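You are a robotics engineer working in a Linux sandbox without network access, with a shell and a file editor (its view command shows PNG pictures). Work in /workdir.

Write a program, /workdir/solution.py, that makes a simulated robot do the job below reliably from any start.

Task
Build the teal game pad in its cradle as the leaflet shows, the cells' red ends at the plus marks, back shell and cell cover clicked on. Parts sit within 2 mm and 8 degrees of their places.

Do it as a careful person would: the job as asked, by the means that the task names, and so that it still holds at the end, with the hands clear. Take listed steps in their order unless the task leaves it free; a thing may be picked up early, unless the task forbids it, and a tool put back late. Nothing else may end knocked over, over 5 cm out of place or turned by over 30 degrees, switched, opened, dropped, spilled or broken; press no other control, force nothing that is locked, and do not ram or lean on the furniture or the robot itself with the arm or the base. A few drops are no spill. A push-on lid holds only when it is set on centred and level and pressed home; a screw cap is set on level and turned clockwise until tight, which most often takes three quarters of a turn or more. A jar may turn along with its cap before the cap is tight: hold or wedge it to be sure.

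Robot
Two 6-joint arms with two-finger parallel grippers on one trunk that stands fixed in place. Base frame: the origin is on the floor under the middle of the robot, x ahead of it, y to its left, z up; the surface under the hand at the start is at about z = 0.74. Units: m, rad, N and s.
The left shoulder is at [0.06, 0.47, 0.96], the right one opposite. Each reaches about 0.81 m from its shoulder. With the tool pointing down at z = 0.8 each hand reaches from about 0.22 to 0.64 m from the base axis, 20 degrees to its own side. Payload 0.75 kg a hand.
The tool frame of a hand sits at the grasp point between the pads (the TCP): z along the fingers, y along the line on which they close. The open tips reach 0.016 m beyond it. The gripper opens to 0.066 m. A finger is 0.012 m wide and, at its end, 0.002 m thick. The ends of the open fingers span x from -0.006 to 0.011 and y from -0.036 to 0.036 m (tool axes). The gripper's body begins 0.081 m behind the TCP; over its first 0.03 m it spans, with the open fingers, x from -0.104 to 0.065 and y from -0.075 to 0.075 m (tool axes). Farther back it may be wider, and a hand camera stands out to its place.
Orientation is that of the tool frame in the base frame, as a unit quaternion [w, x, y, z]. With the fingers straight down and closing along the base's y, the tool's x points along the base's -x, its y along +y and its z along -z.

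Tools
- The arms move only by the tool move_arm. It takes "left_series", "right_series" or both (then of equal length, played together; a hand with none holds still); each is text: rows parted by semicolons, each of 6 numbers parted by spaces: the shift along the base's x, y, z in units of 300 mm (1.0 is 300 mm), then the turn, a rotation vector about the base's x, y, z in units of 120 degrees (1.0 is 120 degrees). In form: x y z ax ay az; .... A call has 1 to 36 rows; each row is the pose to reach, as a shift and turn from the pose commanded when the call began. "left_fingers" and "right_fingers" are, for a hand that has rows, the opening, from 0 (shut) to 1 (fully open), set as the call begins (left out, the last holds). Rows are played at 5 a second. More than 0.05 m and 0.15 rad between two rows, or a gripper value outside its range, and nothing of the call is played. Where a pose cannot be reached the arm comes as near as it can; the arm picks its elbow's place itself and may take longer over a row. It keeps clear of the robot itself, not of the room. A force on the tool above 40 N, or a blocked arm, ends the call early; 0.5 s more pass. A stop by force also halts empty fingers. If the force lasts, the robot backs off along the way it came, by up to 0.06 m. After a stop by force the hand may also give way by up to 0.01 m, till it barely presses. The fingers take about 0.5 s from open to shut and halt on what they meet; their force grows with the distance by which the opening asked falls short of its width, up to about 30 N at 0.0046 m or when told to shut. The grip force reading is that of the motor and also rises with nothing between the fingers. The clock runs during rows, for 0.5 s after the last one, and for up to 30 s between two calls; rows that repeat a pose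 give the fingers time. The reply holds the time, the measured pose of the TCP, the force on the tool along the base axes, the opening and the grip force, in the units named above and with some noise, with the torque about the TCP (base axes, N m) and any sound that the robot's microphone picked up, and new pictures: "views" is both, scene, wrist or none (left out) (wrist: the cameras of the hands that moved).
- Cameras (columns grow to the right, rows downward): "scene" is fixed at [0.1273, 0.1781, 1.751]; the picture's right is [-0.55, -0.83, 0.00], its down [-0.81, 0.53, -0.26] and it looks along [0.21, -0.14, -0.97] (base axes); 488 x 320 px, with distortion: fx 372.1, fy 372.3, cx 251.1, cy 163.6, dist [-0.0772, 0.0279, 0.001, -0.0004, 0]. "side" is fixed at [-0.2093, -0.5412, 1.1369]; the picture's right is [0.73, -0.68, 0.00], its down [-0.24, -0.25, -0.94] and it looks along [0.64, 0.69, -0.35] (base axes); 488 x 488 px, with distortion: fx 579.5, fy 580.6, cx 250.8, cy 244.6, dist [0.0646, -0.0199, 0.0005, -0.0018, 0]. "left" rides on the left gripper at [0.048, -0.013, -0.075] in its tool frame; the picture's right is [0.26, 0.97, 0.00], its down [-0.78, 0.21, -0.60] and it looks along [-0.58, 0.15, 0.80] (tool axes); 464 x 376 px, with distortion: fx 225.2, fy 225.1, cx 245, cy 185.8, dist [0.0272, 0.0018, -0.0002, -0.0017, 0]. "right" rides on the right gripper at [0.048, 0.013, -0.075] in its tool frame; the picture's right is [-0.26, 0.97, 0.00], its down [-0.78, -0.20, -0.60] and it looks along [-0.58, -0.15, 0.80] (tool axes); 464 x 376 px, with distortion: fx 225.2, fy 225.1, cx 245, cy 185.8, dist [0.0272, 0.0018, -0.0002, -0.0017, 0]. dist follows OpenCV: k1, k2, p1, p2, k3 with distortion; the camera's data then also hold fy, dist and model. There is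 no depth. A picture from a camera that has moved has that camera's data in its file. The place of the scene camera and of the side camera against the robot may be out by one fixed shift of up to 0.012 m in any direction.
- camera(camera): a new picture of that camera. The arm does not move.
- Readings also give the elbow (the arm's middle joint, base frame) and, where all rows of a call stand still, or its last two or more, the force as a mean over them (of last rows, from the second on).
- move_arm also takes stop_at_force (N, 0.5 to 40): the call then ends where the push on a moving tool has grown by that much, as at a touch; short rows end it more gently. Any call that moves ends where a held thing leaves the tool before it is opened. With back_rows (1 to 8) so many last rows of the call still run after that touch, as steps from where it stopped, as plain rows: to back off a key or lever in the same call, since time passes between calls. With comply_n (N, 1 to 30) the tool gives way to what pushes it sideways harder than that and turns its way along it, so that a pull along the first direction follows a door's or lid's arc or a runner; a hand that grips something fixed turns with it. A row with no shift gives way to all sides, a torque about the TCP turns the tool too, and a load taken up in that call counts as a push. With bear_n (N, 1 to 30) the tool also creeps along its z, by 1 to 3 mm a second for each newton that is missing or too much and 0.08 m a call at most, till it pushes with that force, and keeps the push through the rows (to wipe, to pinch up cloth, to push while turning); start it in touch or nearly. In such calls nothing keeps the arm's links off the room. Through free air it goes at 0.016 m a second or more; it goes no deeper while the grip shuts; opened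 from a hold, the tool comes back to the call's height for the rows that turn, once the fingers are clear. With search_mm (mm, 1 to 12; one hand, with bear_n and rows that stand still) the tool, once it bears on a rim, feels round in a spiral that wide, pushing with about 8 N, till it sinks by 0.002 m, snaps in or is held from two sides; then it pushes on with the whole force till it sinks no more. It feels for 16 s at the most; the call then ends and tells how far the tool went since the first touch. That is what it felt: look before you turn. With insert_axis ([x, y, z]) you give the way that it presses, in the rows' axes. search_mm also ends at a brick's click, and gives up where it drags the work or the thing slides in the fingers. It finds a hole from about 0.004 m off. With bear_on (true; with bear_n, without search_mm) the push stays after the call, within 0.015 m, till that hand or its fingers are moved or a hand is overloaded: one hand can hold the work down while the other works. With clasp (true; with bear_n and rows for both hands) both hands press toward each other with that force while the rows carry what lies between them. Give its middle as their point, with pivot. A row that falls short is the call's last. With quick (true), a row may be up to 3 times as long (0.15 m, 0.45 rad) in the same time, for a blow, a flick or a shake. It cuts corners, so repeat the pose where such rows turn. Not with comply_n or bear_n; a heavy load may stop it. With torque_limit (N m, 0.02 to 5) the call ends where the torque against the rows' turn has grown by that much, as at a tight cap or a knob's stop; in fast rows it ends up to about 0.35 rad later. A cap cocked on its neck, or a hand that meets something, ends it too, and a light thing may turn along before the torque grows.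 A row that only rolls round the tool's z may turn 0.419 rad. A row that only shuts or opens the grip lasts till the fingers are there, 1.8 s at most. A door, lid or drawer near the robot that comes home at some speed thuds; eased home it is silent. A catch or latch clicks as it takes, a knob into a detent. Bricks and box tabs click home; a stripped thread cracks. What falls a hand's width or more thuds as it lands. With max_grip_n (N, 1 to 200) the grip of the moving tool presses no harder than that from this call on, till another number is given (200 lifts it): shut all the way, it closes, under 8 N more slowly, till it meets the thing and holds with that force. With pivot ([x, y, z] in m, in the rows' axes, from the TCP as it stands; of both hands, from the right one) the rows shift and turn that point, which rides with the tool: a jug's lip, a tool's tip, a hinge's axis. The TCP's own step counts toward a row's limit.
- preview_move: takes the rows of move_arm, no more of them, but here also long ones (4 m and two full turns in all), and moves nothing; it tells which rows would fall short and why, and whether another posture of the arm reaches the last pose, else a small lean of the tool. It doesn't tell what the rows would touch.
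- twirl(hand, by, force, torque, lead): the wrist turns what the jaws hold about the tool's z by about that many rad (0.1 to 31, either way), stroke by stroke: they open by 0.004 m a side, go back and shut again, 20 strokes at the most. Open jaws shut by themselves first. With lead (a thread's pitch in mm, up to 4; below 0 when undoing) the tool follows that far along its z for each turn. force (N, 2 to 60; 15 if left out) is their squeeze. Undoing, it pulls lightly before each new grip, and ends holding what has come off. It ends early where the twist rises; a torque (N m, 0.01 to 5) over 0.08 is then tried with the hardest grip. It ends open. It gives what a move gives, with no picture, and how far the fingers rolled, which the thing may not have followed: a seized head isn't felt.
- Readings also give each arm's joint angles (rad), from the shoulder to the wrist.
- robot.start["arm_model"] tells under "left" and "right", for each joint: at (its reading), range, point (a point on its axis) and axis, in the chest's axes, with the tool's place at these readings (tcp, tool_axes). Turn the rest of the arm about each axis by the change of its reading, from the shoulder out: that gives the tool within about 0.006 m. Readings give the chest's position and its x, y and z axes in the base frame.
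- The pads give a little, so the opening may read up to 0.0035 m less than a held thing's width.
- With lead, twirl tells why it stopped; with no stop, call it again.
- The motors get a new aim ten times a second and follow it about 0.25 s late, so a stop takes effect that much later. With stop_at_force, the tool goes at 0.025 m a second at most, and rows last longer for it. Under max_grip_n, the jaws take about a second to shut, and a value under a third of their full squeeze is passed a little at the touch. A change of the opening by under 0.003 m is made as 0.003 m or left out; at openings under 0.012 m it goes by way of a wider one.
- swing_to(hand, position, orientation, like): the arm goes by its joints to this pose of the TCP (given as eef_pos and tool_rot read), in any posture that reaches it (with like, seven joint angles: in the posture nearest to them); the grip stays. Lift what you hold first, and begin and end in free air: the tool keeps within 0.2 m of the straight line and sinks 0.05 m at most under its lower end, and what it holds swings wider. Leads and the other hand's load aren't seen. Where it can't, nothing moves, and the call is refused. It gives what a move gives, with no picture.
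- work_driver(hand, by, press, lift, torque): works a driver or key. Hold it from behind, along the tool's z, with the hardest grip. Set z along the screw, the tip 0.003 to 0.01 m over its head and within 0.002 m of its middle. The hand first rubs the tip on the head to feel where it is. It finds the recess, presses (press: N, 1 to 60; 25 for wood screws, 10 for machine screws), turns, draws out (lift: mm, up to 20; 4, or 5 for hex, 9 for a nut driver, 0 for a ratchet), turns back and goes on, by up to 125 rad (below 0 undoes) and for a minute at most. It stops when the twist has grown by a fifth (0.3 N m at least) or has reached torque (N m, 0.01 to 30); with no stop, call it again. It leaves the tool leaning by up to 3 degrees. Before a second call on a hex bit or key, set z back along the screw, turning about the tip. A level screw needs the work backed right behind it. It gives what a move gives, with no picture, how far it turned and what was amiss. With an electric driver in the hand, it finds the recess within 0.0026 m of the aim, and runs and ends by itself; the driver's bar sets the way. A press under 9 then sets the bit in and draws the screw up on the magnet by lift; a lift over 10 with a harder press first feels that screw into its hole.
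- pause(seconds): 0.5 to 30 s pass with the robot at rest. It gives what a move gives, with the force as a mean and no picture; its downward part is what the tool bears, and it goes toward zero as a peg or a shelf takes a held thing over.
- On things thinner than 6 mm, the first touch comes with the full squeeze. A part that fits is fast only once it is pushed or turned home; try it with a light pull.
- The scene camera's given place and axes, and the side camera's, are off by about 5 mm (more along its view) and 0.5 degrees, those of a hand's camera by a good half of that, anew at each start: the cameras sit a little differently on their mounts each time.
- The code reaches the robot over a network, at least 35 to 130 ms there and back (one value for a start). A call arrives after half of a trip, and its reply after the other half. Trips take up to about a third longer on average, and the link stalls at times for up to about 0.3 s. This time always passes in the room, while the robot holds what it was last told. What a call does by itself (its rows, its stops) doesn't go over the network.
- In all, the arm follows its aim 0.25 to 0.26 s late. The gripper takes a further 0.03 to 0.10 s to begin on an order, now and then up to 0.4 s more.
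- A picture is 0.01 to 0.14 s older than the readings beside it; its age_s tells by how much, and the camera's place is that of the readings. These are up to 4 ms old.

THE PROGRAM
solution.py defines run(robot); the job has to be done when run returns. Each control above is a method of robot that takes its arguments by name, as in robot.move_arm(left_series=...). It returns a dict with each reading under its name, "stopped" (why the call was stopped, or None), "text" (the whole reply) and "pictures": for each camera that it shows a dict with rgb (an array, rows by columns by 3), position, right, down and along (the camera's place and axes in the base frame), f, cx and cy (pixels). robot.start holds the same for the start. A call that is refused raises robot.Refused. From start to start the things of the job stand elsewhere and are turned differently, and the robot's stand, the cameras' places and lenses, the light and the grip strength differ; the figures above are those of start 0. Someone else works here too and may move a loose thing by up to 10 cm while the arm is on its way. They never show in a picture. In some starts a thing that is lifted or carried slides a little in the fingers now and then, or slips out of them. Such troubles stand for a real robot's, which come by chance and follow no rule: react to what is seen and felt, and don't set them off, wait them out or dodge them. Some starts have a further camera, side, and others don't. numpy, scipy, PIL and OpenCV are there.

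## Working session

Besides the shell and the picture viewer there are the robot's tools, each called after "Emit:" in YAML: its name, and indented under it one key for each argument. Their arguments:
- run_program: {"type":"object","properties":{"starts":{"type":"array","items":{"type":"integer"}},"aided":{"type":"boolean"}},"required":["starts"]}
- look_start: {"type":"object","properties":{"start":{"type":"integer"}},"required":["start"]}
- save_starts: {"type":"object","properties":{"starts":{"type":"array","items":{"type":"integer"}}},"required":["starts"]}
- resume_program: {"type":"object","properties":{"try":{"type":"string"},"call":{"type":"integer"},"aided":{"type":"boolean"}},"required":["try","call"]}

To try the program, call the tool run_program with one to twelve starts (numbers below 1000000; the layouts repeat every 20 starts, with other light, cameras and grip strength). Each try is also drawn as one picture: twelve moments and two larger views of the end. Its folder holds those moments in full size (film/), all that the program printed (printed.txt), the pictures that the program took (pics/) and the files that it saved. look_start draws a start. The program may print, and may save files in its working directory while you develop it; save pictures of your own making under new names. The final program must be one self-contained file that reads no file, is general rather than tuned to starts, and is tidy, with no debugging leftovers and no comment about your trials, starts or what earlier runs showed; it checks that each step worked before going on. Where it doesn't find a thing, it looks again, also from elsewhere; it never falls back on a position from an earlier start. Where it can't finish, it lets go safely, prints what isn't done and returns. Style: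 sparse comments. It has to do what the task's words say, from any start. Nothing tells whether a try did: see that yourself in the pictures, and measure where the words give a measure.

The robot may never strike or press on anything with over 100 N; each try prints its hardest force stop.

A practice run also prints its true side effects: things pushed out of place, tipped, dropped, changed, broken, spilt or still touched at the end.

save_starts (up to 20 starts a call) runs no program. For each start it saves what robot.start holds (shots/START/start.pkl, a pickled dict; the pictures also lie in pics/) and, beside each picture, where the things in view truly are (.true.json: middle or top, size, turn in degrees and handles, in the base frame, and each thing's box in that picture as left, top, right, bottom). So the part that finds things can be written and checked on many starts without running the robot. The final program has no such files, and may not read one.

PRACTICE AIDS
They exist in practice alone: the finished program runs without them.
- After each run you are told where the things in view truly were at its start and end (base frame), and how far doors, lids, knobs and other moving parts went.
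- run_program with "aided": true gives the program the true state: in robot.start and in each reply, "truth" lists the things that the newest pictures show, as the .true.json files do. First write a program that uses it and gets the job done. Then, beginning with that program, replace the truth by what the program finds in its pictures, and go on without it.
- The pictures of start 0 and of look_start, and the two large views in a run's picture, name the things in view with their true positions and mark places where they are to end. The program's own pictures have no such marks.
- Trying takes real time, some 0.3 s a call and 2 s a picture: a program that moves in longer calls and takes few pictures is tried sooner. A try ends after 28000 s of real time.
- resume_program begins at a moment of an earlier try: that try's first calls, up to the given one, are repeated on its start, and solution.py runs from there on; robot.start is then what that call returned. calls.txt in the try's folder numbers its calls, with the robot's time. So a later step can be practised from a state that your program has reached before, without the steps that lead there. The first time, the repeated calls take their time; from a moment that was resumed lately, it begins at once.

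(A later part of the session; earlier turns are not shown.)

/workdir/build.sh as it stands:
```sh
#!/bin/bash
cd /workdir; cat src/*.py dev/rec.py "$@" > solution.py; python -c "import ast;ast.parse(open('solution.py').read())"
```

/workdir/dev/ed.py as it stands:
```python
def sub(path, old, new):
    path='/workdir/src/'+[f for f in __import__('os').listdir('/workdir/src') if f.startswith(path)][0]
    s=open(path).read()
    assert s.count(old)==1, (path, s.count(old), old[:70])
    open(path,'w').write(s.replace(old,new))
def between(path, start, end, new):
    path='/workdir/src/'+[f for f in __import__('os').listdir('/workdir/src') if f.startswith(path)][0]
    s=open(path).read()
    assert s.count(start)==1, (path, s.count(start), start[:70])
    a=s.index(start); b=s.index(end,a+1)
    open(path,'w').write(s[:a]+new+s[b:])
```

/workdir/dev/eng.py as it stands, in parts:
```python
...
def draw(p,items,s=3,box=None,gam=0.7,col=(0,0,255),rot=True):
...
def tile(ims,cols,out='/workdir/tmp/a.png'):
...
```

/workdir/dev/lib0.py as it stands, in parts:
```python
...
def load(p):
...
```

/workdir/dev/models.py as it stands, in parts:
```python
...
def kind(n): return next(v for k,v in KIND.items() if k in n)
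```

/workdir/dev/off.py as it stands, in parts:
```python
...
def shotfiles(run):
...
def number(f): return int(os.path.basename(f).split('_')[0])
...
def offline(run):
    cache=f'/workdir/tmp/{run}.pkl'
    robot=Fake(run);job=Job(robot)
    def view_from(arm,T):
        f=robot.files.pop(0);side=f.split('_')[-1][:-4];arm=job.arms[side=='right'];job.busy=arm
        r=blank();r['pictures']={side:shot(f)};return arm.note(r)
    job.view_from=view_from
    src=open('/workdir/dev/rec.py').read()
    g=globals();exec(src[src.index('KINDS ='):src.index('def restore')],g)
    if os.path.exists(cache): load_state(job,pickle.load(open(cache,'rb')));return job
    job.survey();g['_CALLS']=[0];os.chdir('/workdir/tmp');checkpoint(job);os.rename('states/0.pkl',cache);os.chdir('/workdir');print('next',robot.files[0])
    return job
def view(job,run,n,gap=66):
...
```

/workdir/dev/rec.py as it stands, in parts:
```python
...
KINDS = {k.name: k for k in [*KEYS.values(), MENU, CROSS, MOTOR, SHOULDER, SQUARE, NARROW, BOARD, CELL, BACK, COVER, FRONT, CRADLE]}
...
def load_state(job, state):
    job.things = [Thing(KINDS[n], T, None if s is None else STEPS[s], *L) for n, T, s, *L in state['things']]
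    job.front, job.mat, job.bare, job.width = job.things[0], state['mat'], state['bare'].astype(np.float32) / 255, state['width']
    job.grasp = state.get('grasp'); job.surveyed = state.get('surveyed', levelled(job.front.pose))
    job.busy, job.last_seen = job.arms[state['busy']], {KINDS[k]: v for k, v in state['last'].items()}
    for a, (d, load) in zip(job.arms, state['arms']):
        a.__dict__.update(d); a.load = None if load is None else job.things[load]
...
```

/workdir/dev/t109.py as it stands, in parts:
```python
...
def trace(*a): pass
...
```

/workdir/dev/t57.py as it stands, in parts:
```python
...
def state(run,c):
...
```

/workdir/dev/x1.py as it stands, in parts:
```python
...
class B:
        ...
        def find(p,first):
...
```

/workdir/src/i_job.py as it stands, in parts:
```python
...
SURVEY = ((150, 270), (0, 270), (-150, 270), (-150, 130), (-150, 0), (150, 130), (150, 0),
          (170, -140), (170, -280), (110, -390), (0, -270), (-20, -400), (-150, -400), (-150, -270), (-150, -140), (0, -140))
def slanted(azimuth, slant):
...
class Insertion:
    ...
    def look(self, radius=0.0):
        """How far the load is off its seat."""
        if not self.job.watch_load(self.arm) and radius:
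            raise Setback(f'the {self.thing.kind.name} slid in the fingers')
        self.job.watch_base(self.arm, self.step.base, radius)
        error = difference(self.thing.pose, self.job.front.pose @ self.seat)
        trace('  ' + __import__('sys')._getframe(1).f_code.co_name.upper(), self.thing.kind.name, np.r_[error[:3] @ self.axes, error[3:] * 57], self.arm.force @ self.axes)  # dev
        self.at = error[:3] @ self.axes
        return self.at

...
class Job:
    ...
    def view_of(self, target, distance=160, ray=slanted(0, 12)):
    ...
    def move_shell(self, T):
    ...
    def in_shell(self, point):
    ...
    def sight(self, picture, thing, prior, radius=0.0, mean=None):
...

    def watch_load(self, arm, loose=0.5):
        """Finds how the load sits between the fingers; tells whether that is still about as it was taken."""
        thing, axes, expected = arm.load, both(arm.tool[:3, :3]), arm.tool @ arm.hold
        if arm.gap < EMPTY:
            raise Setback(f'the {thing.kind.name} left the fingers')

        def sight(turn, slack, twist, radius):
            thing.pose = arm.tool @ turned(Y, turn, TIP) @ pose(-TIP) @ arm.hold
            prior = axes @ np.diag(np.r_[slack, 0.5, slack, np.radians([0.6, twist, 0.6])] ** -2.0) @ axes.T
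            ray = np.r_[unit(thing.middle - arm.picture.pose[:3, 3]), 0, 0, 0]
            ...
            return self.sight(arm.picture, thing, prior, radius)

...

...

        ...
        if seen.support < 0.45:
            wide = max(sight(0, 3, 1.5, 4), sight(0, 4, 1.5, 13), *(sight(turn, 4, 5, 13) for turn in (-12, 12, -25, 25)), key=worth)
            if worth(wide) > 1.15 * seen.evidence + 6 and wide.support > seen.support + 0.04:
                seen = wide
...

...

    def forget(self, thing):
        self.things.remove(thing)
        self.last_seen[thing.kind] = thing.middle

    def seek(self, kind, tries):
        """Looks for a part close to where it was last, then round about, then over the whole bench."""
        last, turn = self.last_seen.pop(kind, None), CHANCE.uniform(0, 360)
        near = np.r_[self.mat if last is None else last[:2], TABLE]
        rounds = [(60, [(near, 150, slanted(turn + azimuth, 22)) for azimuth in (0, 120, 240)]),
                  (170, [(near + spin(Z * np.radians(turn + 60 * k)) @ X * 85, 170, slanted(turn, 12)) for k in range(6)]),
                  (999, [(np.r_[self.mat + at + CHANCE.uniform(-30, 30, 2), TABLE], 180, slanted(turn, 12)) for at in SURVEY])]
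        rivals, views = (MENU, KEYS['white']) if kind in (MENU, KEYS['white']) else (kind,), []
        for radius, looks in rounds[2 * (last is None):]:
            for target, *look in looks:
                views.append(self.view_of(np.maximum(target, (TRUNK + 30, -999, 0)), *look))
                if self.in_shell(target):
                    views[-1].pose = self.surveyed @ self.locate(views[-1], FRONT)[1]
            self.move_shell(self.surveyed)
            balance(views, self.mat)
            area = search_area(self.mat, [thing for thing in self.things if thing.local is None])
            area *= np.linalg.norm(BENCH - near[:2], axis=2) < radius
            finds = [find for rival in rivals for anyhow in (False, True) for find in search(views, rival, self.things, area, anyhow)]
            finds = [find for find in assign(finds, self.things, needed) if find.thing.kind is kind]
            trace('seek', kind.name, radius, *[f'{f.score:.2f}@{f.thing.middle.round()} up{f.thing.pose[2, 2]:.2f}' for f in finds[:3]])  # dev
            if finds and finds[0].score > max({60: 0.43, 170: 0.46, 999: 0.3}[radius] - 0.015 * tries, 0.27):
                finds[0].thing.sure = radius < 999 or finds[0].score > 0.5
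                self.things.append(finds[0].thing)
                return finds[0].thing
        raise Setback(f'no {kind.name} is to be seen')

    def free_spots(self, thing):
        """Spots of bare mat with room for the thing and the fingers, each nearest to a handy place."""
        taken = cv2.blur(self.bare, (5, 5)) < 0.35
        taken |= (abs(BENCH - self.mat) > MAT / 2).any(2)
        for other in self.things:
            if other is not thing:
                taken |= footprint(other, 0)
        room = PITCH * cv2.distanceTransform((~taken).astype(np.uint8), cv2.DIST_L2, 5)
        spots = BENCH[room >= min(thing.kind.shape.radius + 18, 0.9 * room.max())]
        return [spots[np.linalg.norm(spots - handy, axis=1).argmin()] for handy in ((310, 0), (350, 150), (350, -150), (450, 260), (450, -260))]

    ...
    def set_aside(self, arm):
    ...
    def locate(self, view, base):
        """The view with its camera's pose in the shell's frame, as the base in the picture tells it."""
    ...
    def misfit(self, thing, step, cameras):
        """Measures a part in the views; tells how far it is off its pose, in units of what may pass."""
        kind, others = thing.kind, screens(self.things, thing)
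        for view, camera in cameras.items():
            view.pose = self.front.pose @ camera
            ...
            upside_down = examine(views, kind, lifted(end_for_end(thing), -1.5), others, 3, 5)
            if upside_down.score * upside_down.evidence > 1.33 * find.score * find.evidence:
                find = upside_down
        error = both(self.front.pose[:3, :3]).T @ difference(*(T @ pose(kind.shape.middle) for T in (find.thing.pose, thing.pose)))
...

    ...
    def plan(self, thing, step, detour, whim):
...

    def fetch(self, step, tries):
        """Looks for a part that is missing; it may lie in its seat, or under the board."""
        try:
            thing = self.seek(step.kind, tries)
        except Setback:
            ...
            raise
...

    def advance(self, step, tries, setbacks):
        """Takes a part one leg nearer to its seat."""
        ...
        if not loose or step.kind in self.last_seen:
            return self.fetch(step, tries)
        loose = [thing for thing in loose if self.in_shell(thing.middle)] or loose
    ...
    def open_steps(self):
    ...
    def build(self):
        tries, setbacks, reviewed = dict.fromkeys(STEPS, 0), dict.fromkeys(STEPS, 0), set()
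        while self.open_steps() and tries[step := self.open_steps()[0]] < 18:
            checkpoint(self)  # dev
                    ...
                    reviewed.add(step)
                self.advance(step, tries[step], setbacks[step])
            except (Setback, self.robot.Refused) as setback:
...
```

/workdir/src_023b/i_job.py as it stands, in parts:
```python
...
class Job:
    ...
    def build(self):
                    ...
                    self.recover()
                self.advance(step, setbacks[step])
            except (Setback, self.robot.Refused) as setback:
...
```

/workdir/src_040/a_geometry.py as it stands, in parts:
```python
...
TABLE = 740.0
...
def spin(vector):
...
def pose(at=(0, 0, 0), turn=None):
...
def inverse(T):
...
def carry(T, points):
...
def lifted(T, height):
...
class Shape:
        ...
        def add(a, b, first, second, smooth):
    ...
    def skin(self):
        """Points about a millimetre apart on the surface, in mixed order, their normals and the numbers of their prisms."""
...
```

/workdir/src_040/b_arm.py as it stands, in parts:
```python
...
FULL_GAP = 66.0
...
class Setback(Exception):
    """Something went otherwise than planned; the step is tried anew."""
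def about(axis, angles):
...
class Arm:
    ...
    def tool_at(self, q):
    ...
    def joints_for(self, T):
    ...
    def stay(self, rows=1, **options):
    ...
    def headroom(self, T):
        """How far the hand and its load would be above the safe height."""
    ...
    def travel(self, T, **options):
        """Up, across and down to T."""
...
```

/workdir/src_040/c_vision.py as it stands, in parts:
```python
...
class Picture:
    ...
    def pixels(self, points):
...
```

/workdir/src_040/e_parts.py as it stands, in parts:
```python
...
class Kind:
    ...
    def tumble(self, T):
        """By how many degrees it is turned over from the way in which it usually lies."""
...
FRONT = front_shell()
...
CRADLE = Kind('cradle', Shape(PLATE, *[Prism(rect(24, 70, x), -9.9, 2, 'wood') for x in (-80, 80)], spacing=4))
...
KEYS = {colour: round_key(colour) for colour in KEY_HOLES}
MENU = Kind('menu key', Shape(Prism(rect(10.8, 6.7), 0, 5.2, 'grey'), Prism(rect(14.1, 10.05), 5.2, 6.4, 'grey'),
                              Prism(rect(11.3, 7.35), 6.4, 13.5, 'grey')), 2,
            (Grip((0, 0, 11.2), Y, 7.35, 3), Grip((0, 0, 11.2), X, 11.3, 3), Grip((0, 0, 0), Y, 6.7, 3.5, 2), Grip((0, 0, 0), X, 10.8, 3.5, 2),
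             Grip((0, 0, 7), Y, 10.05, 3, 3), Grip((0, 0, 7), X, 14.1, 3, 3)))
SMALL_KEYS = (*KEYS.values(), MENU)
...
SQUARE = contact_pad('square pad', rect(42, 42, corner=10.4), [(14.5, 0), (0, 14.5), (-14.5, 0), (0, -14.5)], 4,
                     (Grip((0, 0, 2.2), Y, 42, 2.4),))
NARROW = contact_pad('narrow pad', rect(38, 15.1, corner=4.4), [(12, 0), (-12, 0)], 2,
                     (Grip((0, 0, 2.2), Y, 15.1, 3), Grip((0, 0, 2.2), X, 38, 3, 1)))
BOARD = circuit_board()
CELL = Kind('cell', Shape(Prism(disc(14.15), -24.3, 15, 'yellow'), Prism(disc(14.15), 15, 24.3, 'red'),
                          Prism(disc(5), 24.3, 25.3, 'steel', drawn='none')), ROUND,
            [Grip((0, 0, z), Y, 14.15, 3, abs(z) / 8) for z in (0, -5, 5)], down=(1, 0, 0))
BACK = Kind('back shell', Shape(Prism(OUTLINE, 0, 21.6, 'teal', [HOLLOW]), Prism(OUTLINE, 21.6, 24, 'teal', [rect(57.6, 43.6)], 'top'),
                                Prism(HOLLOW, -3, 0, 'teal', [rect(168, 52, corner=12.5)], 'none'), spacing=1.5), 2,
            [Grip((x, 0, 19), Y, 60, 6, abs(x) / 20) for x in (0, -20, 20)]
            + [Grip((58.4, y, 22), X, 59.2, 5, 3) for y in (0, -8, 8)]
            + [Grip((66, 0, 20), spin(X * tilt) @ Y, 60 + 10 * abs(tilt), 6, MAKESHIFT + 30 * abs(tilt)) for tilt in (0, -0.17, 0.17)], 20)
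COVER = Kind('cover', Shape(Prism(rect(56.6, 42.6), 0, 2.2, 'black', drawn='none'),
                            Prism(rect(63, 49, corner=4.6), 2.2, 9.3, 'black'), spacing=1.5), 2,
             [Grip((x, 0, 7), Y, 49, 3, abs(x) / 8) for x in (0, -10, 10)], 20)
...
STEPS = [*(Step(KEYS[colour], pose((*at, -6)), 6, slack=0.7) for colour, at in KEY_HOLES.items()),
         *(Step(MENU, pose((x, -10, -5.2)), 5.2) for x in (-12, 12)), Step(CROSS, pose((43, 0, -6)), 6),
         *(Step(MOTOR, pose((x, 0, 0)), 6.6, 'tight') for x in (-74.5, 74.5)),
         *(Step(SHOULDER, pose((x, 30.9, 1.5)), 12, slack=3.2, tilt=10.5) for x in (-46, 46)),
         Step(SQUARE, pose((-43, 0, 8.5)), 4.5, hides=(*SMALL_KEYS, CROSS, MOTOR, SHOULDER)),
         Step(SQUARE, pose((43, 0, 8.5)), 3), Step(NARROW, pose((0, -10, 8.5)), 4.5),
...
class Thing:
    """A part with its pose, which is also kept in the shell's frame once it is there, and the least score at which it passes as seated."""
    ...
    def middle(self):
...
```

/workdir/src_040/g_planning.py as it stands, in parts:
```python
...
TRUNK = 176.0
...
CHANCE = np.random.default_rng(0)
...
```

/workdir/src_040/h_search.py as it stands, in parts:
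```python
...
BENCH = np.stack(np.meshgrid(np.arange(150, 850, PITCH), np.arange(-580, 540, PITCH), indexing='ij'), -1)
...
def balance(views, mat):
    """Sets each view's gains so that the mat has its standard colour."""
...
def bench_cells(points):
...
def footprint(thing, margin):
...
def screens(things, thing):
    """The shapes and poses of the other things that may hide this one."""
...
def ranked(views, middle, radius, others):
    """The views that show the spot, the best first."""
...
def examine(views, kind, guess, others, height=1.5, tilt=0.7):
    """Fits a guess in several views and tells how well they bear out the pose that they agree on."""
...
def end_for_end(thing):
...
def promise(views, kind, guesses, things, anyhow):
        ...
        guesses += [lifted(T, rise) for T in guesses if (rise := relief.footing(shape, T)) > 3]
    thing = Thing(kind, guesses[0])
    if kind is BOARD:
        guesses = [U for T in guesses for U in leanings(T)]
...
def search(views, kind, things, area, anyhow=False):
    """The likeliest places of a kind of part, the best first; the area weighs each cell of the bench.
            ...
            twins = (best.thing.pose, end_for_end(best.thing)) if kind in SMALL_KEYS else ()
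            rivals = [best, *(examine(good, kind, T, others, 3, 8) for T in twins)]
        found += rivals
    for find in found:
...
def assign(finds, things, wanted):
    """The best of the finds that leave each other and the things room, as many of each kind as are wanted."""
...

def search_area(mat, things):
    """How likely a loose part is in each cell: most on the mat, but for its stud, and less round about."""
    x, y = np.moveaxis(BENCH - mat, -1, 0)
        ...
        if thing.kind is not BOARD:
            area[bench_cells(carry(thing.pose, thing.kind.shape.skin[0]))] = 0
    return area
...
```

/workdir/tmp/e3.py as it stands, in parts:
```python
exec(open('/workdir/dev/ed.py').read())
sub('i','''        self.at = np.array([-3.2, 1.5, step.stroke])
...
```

View /workdir/sheet.png

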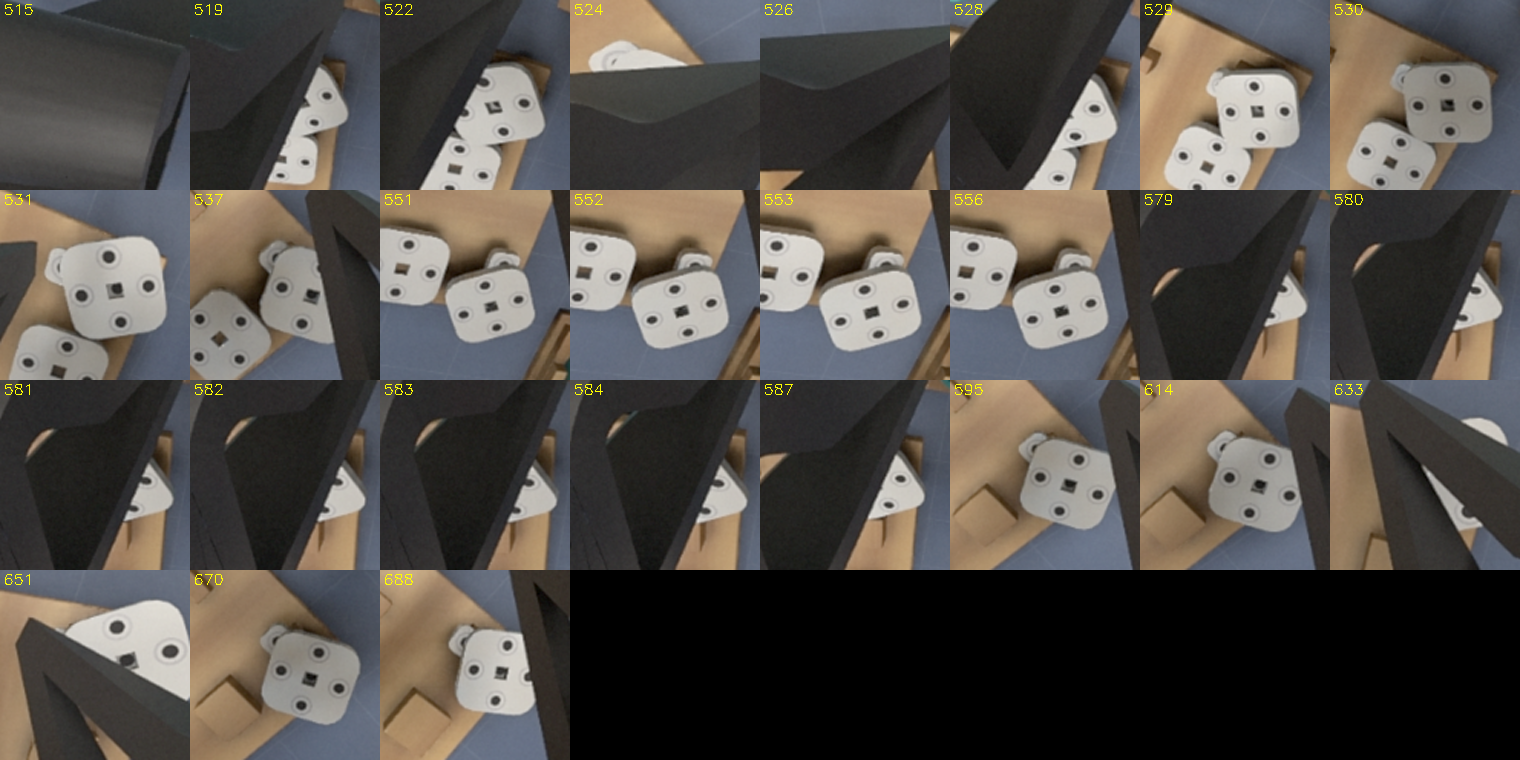

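```bash
cd /workdir; python - <<'E'
exec(open('dev/ed.py').read())
sub('h','''def search_area(mat, things):
    """How likely a loose part is in each cell: most on the mat, but for its stud, and less round about."""''','''def search_area(mat, things, on_top=0.0):
    """How likely a loose part is in each cell: most on the mat, but for its stud, less round about and on top of things."""''')
sub('h','''            area[bench_cells(carry(thing.pose, thing.kind.shape.skin[0]))] = 0''','''            area[footprint(thing, 0)] *= on_top''')
sub('i','''if thing.local is None])
            area *=''','''if thing.local is None], 0.9)
            area *=''')
sub('h','''    thing = Thing(kind, guesses[0])
    if kind is BOARD:''','''    thing = Thing(kind, guesses[0])
    if kind is BOARD:''')
E
cat > dev/t112.py <<'E'
exec(open('/workdir/dev/off.py').read())
run='040_start90';job=offline(run)
job.things=[t for t in job.things if t.kind in (FRONT,CRADLE,BACK,COVER,BOARD,CELL,NARROW) or t.kind is SQUARE and t.middle[1]<280]
def go(ns,near,radius,kind=SQUARE):
    views=[view(job,run,n) for n in ns];balance(views,job.mat)
    area=search_area(job.mat,[t for t in job.things if t.local is None],0.9)*(np.linalg.norm(BENCH-near,axis=2)<radius)
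    for anyhow in (False,True):
        t0=time.time();fs=search(views,kind,job.things,area,anyhow)
        print(ns[0],radius,anyhow,round(time.time()-t0,1),[f'{f.score:.2f}@{f.thing.middle.round(1)} tilt {kind.tumble(f.thing.pose):.0f}' for f in fs[:3]])
go([524,525,526],(580,230),60)
go([524,525,526,527,528,529,530,531,532],(580,230),170)
go([n for n in range(524,555) if n not in (539,549,550)],(580,230),999)
E
python dev/t112.py
```

```text
524 60 False 0.2 ['0.47@[575.  203.3 757.9] tilt 0']
524 60 True 0.8 ['0.33@[586.2 213.9 743. ] tilt 0', '0.09@[588.2 266.3 759. ] tilt 3']
524 170 False 1.0 ['0.70@[574.3 201.6 760.3] tilt 0', '0.10@[497.6 374.2 756.1] tilt 0', '0.07@[563.4 385.  755.4] tilt 0']
524 170 True 3.3 ['0.70@[574.3 201.6 760.3] tilt 0', '0.11@[570.1 390.1 741.6] tilt 180']
524 999 False 1.5 ['0.75@[575.  202.1 760.6] tilt 0', '0.11@[517.8  12.  755.9] tilt 0', '0.05@[332.8 409.3 756. ] tilt 0']
524 999 True 3.5 ['0.75@[574.6 201.9 760.3] tilt 0', '0.16@[ 635.7 -393.8  743.4] tilt 0', '0.09@[ 681.1 -386.7  742. ] tilt 180']
```

```bash
cd /workdir
cat > dev/t113.py <<'E'
exec(open('/workdir/dev/off.py').read())
run='040_start90';job=offline(run)
job.things=job.things[:2]
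for st in STEPS[:11]: job.things.append(Thing(st.kind,job.front.pose@st.seat,st,st.seat))
ns=[number(f) for f in shotfiles(run) if 494<=number(f)<=509];print(ns)
cams={}
for n in ns[:9]:
    v=view(job,run,n);cams.update([job.locate(v,FRONT)])
for v,c in cams.items(): v.pose=job.front.pose@c
balance(list(cams),job.mat)
ims=[]
for t in job.things[2:8]:
    others=screens(job.things,t);views=ranked(list(cams),t.middle,t.kind.shape.radius,others)[:5]
    a=examine(views,t.kind,t.pose,others,3,5);b=examine(views,t.kind,lifted(end_for_end(t),-1.5),others,3,5)
    print(t.kind.name,'%.2f %.1f | %.2f %.1f ratio %.2f'%(a.score,a.evidence,b.score,b.evidence,b.score*b.evidence/a.score/a.evidence),carry(inverse(job.front.pose),a.thing.middle),carry(inverse(job.front.pose),b.thing.middle))
    if t.kind.name in('purple key','white key','pink key'):
        for v in views:
            c=v.pixels(t.middle[None])[0]
            ims.append(draw(v,[],s=5,box=(c[0]-26,c[1]-26,c[0]+26,c[1]+26),rot=False))
tile(ims,5,'/workdir/sheet.png')
E
python dev/t113.py
```

```text
[494, 495, 497, 498, 499, 500, 501, 502, 505, 506, 508, 509]
pink key 0.79 67.8 | 0.77 70.3 ratio 1.02 [-57.69   0.2    1.67] [-57.64   0.16   1.31]
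orange key 0.81 78.9 | 0.72 74.8 ratio 0.85 [-43.4   14.42   1.62] [-43.24  14.39   1.26]
purple key 0.64 45.6 | 0.64 56.8 ratio 1.24 [-29.5   -0.18  -0.52] [-29.45  -0.33  -0.71]
white key 0.80 97.5 | 0.79 99.2 ratio 1.00 [-43.57 -14.26   1.62] [-43.44 -14.35   1.28]
menu key 0.63 78.5 | 0.52 64.8 ratio 0.69 [-11.94  -9.85   1.54] [-12.65 -11.1    1.49]
menu key 0.69 93.3 | 0.57 93.9 ratio 0.83 [ 11.87 -10.2    1.46] [ 11.52 -11.06   1.36]
```

View /workdir/sheet.png

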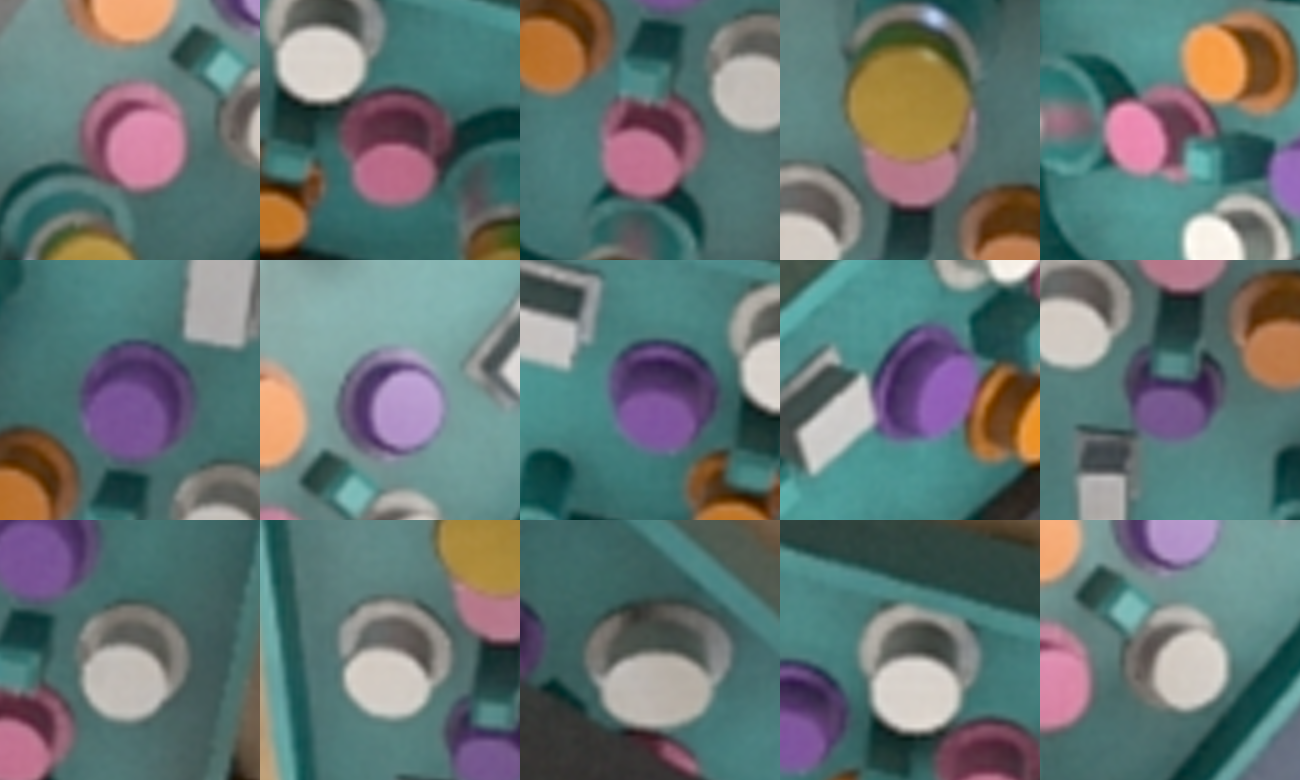

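```bash
cd /workdir; python - <<'E'
import glob,re,numpy as np
rows={}
for f in sorted(glob.glob('runs/02[7-9]_*/trace.txt')+glob.glob('runs/03*/trace.txt')):
    rev=False
    for l in open(f):
        if 'REVIEW' in l: rev=True
        if 'STEP' in l: rev=False
        m=re.search(r'CHECK (\w+) key ([\d.]+) \[([^\]]*)\]',l)
        if m and m[1] not in('cross','shoulder'):
            e=np.array(m[3].split(),float)
            rows.setdefault((m[1]=='menu',rev),[]).append((e[2],float(m[2]),f.split('/')[1],l.split()[0],m[1]))
for k,v in rows.items():
    z=np.array([r[0] for r in v]);print(k,len(z),np.percentile(z,[0,1,5,25,50,75,95,100]).round(2))
    print([r for r in v if r[0]<-0.55])
E
```

```text
(False, False) 127 [-1.44 -0.58  0.13  0.44  0.68  1.    1.46  2.18]
[(np.float64(-1.44), 0.7, '036_start614', '[541]', 'orange'), (np.float64(-0.78), 0.71, '036_start614', '[543]', 'orange')]
(True, False) 56 [-0.48 -0.46 -0.28 -0.04  0.2   0.35  0.91  1.34]
[]
(False, True) 109 [-7.05 -6.82 -0.92  0.23  0.36  0.56  1.8   3.55]
[(np.float64(-0.99), 0.42, '030_start614', '[464]', 'orange'), (np.float64(-7.05), 0.26, '030_start614', '[464]', 'purple'), (np.float64(-1.1), 0.36, '030_start614', '[469]', 'purple'), (np.float64(-6.84), 0.18, '036_start614', '[553]', 'purple'), (np.float64(-6.6), 0.19, '036_start614', '[556]', 'purple'), (np.float64(-5.65), 0.24, '036_start614', '[558]', 'purple'), (np.float64(-0.81), 0.68, '036_start614', '[607]', 'orange')]
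(True, True) 47 [-0.31 -0.28 -0.23 -0.09  0.01  0.13  0.37  1.1 ]
[]
```

```bash
cd /workdir; python - <<'E'
exec(open('dev/ed.py').read())
between('i','    def forget(self, thing):','    def free_spots(self, thing):','''    def forget(self, thing):
        self.things.remove(thing)
        self.last_seen[thing.kind] = thing.pose

    def seek(self, kind, setbacks, closely=False):
        """Looks for a part close to where it was last, then round about, then over the whole bench.

        A small key looks nearly the same upside down, so it is taken to point as it did before."""
        last, turn = self.last_seen.pop(kind, None), CHANCE.uniform(0, 360)
        near = np.r_[self.mat if last is None else carry(last, kind.shape.middle)[:2], TABLE]
        rounds = [(60, [(near, 150, slanted(turn + azimuth, 22)) for azimuth in (0, 120, 240)]),
                  (170, [(near + spin(Z * np.radians(turn + 60 * k)) @ X * 85, 170, slanted(turn, 12)) for k in range(6)]),
                  (999, [(np.r_[self.mat + at + CHANCE.uniform(-30, 30, 2), TABLE], 180, slanted(turn, 12)) for at in SURVEY])]
        rivals, views = (MENU, KEYS['white']) if kind in (MENU, KEYS['white']) else (kind,), []
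        for radius, looks in rounds[2 * (last is None):]:
            for target, *look in looks:
                views.append(self.view_of(np.maximum(target, (TRUNK + 30, -999, 0)), *look))
                if self.in_shell(target):
                    views[-1].pose = self.surveyed @ self.locate(views[-1], FRONT)[1]
            self.move_shell(self.surveyed)
            balance(views, self.mat)
            area = search_area(self.mat, [thing for thing in self.things if thing.local is None], 0.9)
            area *= np.linalg.norm(BENCH - near[:2], axis=2) < radius
            finds = [find for rival in rivals for anyhow in (False, True) for find in search(views, rival, self.things, area, anyhow)]
            finds = [find for find in assign(finds, self.things, needed) if find.thing.kind is kind]
            trace('seek', kind.name, radius, *[f'{f.score:.2f}@{f.thing.middle.round(1)} up{f.thing.pose[2, 2]:.2f}' for f in finds[:3]])  # dev
            if finds and finds[0].score > max({60: 0.43, 170: 0.46, 999: 0.3}[radius] - 0.02 * setbacks, 0.27):
                thing = finds[0].thing
                if kind in SMALL_KEYS and last is not None and thing.pose[:3, 2] @ last[:3, 2] < -0.7:
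                    thing.pose = end_for_end(thing)
                if not closely and np.linalg.norm((thing.middle - near)[:2]) > 22:
                    self.last_seen[kind] = thing.pose
                    return self.seek(kind, setbacks, True)
                thing.sure = radius < 999 or finds[0].score > 0.5
                self.things.append(thing)
                return thing
        raise Setback(f'no {kind.name} is to be seen')

''')
sub('i','''    def fetch(self, step, tries):''','''    def fetch(self, step, setbacks):''')
sub('i','''thing = self.seek(step.kind, tries)''','''thing = self.seek(step.kind, setbacks)''')
sub('i','''    def advance(self, step, tries, setbacks):''','''    def advance(self, step, setbacks):''')
sub('i','''return self.fetch(step, tries)''','''return self.fetch(step, setbacks)''')
sub('i','''self.advance(step, tries[step], setbacks[step])''','''self.advance(step, setbacks[step])''')
sub('i','''tries[step := self.open_steps()[0]] < 18:''','''tries[step := self.open_steps()[0]] + setbacks[step] < 36:''')
sub('i','''            if upside_down.score * upside_down.evidence > 1.33 * find.score * find.evidence:
''','''            low = (thing.middle - find.thing.middle)[2] > (0.9 if kind is MENU else 0.45)
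            if low or upside_down.score * upside_down.evidence > 1.33 * find.score * find.evidence:
''')
sub('i','''        """Measures a part in the views; tells how far it is off its pose, in units of what may pass."""''','''        """Measures a part in the views; tells how far it is off its pose, in units of what may pass.

        A small key that sits low is upside down."""''')
sub('i','''    def watch_load(self, arm, loose=0.5):
        """Finds how the load sits between the fingers; tells whether that is still about as it was taken."""''','''    def watch_load(self, arm, loose=0.5, widely=True):
        """Finds how the load sits between the fingers; tells whether that is still about as it was taken."""''')
sub('i','''            wide = max(sight(0, 3, 1.5, 4), sight(0, 4, 1.5, 13), *(sight(turn, 4, 5, 13) for turn in (-12, 12, -25, 25)), key=worth)
''','''            tries = [(0, 3, 1.5, 4)] + widely * [(0, 4, 1.5, 13), *((turn, 4, 5, 13) for turn in (-12, 12, -25, 25))]
            wide = max(itertools.starmap(sight, tries), key=worth)
''')
sub('i','''if not self.job.watch_load(self.arm) and radius:''','''if not self.job.watch_load(self.arm, widely=radius > 0) and radius:''')
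sub('h','''            rivals = [best, *(examine(good, kind, T, others, 3, 8) for T in twins)]
''','''            leaning = examine(good, kind, best.thing.pose, others, 8, 12)
            leaning.score *= 0.92
            rivals = [best, leaning, *(examine(good, kind, T, others, 3, 8) for T in twins)]
''')
s=open('dev/rec.py').read()
s=s.replace("{KINDS[k]: v for k, v in state['last'].items()}","{KINDS[k]: v if v.ndim == 2 else pose(v) for k, v in state['last'].items()}")
open('dev/rec.py','w').write(s)
E
python dev/t112.py; cat dev/x10.py | head -40; cat tr.sh; cat dev/sum.py
```

```text
524 60 False 0.2 ['0.47@[575.  203.3 757.9] tilt 0']
524 60 True 1.0 ['0.39@[576.1 204.  758.2] tilt 4', '0.33@[586.2 213.9 743. ] tilt 0', '0.09@[588.2 266.3 759. ] tilt 3']
524 170 False 1.1 ['0.70@[574.3 201.6 760.3] tilt 0', '0.10@[497.6 374.2 756.1] tilt 0', '0.07@[563.4 385.  755.4] tilt 0']
524 170 True 4.2 ['0.70@[574.3 201.6 760.3] tilt 0', '0.12@[570.6 389.  742.8] tilt 179']
524 999 False 1.7 ['0.75@[575.  202.1 760.6] tilt 0', '0.11@[517.8  12.  755.9] tilt 0', '0.05@[332.8 409.3 756. ] tilt 0']
524 999 True 4.2 ['0.75@[574.6 201.9 760.3] tilt 0', '0.18@[ 635.2 -394.2  748.1] tilt 7', '0.16@[ 635.7 -393.8  743.4] tilt 0']
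import pickle
def readlog(p):
    L=[]
    with open(p,'rb') as f:
        while True:
            try: L.append(pickle.load(f))
            except EOFError: return L
def show(tag, r):
    print(tag, [(t['name'][:6], *[round(1000*x) for x in t['centre']], t.get('tilt')) for t in r.get('truth') or [] if 'centre' in t and any(k in t['name'] for k in ('round','shoulder','motor','shell','cradle'))])
def run(robot):
    calls={l['call']:l for l in readlog('/workdir/runs/030_start614/log.pkl') if l['what']=='call'}
    show('430',robot.camera(camera='scene'))
    for c in (431,432,433,434):
        r=getattr(robot,calls[c]['name'])(**calls[c]['args'])
        print(r.get('right_force'), r.get('right_eef_pos'), r.get('heard'))
        show(str(c),robot.camera(camera='scene'))
#!/bin/bash
# tr.sh RUN [from] [to] [pattern]
awk -v a=${2:-0} -v b=${3:-99999} '{n=substr($1,2)+0; if(n>=a&&n<=b)print}' /workdir/runs/$1/trace.txt | grep -E "${4:-STEP|LAND|WIGGLE|PUSH|turn|CHECK|SETBACK|seek|gap|PRESS|push|heard|stopped}" | sed -E 's/ +/ /g; s/\[ /[/g; s/ \]/]/g' | cut -c1-${W:-150}
import sys,re,glob
for d in sorted(glob.glob(f'/workdir/runs/{sys.argv[1]}*')):
    out=[];cur=None
    for l in open(d+'/trace.txt'):
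        m=re.match(r'\[(\d+)\] +(\S+)(.*)',l)
        if not m: continue
        c,w,r=int(m[1]),m[2],m[3]
        if w=='STEP':
            n=re.match(r' (.*?) (left|right) (\S+) (seat|relay)',r); out.append(f"\n  {c} {n[1][:8]}/{n[2][0]}{'>' if n[4]=='relay' else ''}{float(n[3]):.0f}:")
        elif w in('LAND','WIGGLE','PUSH'):
            v=re.search(r'\[(.*?)\]',r)[1].split(); out.append(f"{w[0]}{float(v[2]):.1f}")
        elif w=='miss': out.append('m')
        elif w=='CHECK': v=re.search(r'\[(.*?)\]',r)[1].split(); out.append('C'+re.search(r' (-?\d+\.\d+)',r)[1]+f'z{float(v[2]):.1f}')
        elif w=='PRESS': out.append('PRESS')
        elif w=='seek': out.append('SEEK')
        elif w=='SETBACK': out.append('!!'+r.strip()[-28:]+'!!')
        elif 'snap' in l: out.append('snap')
    s=' '.join(out)
    if len(sys.argv)<=2: s=s.replace('\n ',' |')
    print(d.split('/')[-1],s)
```

```bash
cd /workdir; python - <<'E'
exec(open('dev/ed.py').read())
sub('i','''    def seek(self, kind, setbacks, closely=False):
        """Looks for a part close to where it was last, then round about, then over the whole bench.
''','''    def seek(self, kind, setbacks, spot=None):
        """Looks for a part close to where it was last, then round about, then over the whole bench, and last at the spot itself.
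''')
sub('i','''        last, turn = self.last_seen.pop(kind, None), CHANCE.uniform(0, 360)
        near = np.r_[self.mat if last is None else carry(last, kind.shape.middle)[:2], TABLE]
''','''        last, turn = self.last_seen.pop(kind, None), CHANCE.uniform(0, 360)
        start = spot if last is None or spot is not None else carry(last, kind.shape.middle)
        near = np.r_[self.mat if start is None else start[:2], TABLE]
''')
sub('i','''rounds[2 * (last is None):]:''','''rounds[2 * (start is None):]:''')
sub('i','''                if kind in SMALL_KEYS and last is not None and thing.pose[:3, 2] @ last[:3, 2] < -0.7:
                    thing.pose = end_for_end(thing)
                if not closely and np.linalg.norm((thing.middle - near)[:2]) > 22:
                    self.last_seen[kind] = thing.pose
                    return self.seek(kind, setbacks, True)
''','''                if spot is None and np.linalg.norm((thing.middle - near)[:2]) > 22:
                    self.last_seen[kind] = last
                    return self.seek(kind, setbacks, thing.middle)
                if kind in SMALL_KEYS and last is not None and thing.pose[:3, 2] @ last[:3, 2] < -0.7:
                    thing.pose = end_for_end(thing)
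''')
E
python - <<'E'
import pickle,glob
f=sorted(glob.glob('/workdir/runs/039_*/log.pkl'))[0]
with open(f,'rb') as h:
    n=0
    while True:
        l=pickle.load(h)
        if l['what']=='call' and l['reply'].get('truth'):
            n+=1
            if n==40:
                for t in l['reply']['truth']: print({k:v for k,v in t.items() if k not in('box','boxes')})
                break
E
```

```text
{'name': 'orange round key', 'centre': [0.492, -0.125, 0.747], 'size': [0.015, 0.015, 0.015], 'yaw': -23.0, 'tilt': 0, 'foot_top_z': [0.74, 0.755]}
{'name': 'purple round key', 'centre': [0.339, -0.126, 0.747], 'size': [0.015, 0.015, 0.015], 'yaw': 25.0, 'tilt': 0, 'foot_top_z': [0.74, 0.755]}
{'name': 'white round key', 'centre': [0.424, -0.211, 0.747], 'size': [0.015, 0.015, 0.015], 'yaw': -45.0, 'tilt': 0, 'foot_top_z': [0.74, 0.755]}
{'name': 'pink round key', 'centre': [0.408, -0.295, 0.747], 'size': [0.015, 0.015, 0.015], 'yaw': -7.0, 'tilt': 0, 'foot_top_z': [0.74, 0.755]}
{'name': 'cross key', 'centre': [0.604, -0.277, 0.749], 'size': [0.034, 0.034, 0.019], 'yaw': -133.0, 'tilt': 0, 'foot_top_z': [0.74, 0.759]}
{'name': 'menu key', 'centre': [0.347, 0.085, 0.747], 'size': [0.014, 0.01, 0.014], 'yaw': 119.0, 'tilt': 0, 'foot_top_z': [0.74, 0.754]}
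{'name': 'menu key', 'centre': [0.536, -0.121, 0.747], 'size': [0.014, 0.01, 0.014], 'yaw': -68.0, 'tilt': 0, 'foot_top_z': [0.74, 0.754]}
{'name': 'shoulder key', 'centre': [0.606, -0.121, 0.747], 'size': [0.032, 0.013, 0.015], 'yaw': -6.0, 'tilt': 0, 'foot_top_z': [0.74, 0.755]}
{'name': 'rumble motor', 'centre': [0.406, 0.015, 0.752], 'size': [0.014, 0.014, 0.024], 'yaw': 179.0, 'tilt': 0, 'foot_top_z': [0.74, 0.764]}
{'name': 'shoulder key', 'centre': [0.465, -0.215, 0.747], 'size': [0.032, 0.013, 0.015], 'yaw': 58.0, 'tilt': 0, 'foot_top_z': [0.74, 0.755]}
{'name': 'rumble motor', 'centre': [0.664, -0.126, 0.752], 'size': [0.014, 0.014, 0.024], 'yaw': 65.0, 'tilt': 0, 'foot_top_z': [0.74, 0.764]}
{'name': 'square contact pad', 'centre': [0.559, 0.323, 0.756], 'size': [0.042, 0.042, 0.004], 'yaw': -94.0, 'tilt': 0, 'foot_top_z': [0.754, 0.758]}
{'name': 'square contact pad', 'centre': [0.554, 0.257, 0.756], 'size': [0.042, 0.042, 0.004], 'yaw': -94.0, 'tilt': 0, 'foot_top_z': [0.754, 0.758]}
{'name': 'narrow contact pad', 'centre': [0.551, 0.205, 0.756], 'size': [0.038, 0.015, 0.004], 'yaw': -4.0, 'tilt': 0, 'foot_top_z': [0.754, 0.758]}
{'name': 'circuit board', 'centre': [0.645, 0.252, 0.758], 'size': [0.126, 0.048, 0.013], 'yaw': 47.0, 'tilt': 5, 'foot_top_z': [0.745, 0.77]}
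{'name': 'pad cell', 'centre': [0.423, 0.086, 0.747], 'size': [0.05, 0.014, 0.014], 'yaw': 40.0, 'tilt': 0, 'foot_top_z': [0.74, 0.754]}
```

```bash
cd /workdir; python - <<'E'
exec(open('dev/ed.py').read())
between('i','    def seek(self, kind, setbacks, spot=None):','        rounds = [(60','''    def scan(self, kind, start, setbacks):
        """Looks for a part close to the start, then round about, then over the whole bench."""
        near, turn = np.r_[self.mat if start is None else start[:2], TABLE], CHANCE.uniform(0, 360)
''')
between('i','''                thing = finds[0].thing
                if spot is None''','    def free_spots(self, thing):','''                finds[0].thing.sure = radius < 999 or finds[0].score > 0.5
                return finds[0].thing
        raise Setback(f'no {kind.name} is to be seen')

    def seek(self, kind, setbacks):
        """Finds a missing part, with a second look if it lies far from where it was.

        A small key looks nearly the same upside down, so it is taken to point as it did before."""
        last = self.last_seen.pop(kind, None)
        start = None if last is None else carry(last, kind.shape.middle)
        thing = self.scan(kind, start, setbacks)
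        if last is None or np.linalg.norm((thing.middle - start)[:2]) > 22:
            thing = self.scan(kind, thing.middle, setbacks)
        if last is not None and kind in SMALL_KEYS and thing.pose[:3, 2] @ last[:3, 2] < -0.7:
            thing.pose = end_for_end(thing)
        self.things.append(thing)
        return thing

''')
E
cat > dev/x12.py <<'E'

NAMES = {'square pad': 'square', 'narrow pad': 'narrow', 'board': 'board', 'cell': 'pad cell', 'back shell': 'back', 'cover': 'cover', 'motor': 'motor'}
def truths(job, kind):
    word = NAMES.get(kind.name, kind.name.split()[0])
    return [([round(1000 * x) for x in t['centre']], t.get('tilt'), t.get('yaw')) for a in job.arms if a is job.busy for t in a.reply.get('truth') or [] if word in t['name'] and 'centre' in t]
def skip_steps():
    n = int(os.getcwd().split('_start')[-1].split('_')[0]); rng = np.random.default_rng(n)
    todo = [STEPS[k] for k in [11, 12, 13, 14, 17, 18] + list(rng.choice([0, 1, 2, 3, 4, 6, 7, 9, 15], 4, replace=False))]
    rng.shuffle(todo); todo.sort(key=lambda s: s.kind not in (SQUARE, NARROW)); drops, given_up = {}, set()
    Job.open_steps = lambda self: [s for s in todo if s not in given_up and not any(t.step is s for t in self.things) and time.time() - _T0 < 2700]
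    Job.review = lambda self, kinds: None
    seek, advance = Job.seek, Job.advance
    def seek2(self, kind, setbacks):
        t = seek(self, kind, setbacks)
        trace('FOUND', kind.name, t.middle, 'tumble', kind.tumble(t.pose), 'truth', truths(self, kind))
        return t
    def advance2(self, step, setbacks):
        if setbacks > 5:
            trace('GIVEUP', step.kind.name, truths(self, step.kind)); given_up.add(step); self.last_seen.pop(step.kind, None); return
        return advance(self, step, setbacks)
    def place(self, plan, step):
        arm, thing = plan.arm, plan.thing
        goal = lifted(inverse(self.front.pose) @ plan.put @ inverse(plan.grasp), -step.slack)
        hover = lifted(self.front.pose @ goal, step.stroke + 22) @ inverse(arm.hold)
        if step in drops:
            trace('RECOVERED', thing.kind.name, self.watch_load(arm), truths(self, thing.kind))
            self.set_aside(arm); thing.step = step; return
        u = float(np.clip(rng.uniform(-0.25, 1.25), 0, 1)); drops[step] = u
        if u:
            T = hover if u == 1 else arm.tool_at((1 - u) * arm.q + u * arm.joints_for(hover))
            arm.travel(T if u == 1 else lifted(T, max(-arm.headroom(T), 0)))
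        trace('DROP', thing.kind.name, u, carry(arm.tool @ arm.hold, thing.kind.shape.middle))
        arm.stay(4, opening=min(self.width + 3, FULL_GAP)); arm.stay(2, opening=0)
        raise Setback('dropped on purpose')
    Job.seek, Job.advance, Job.place = seek2, advance2, place
E
./build.sh dev/x12.py
```

```text
(no output)
```

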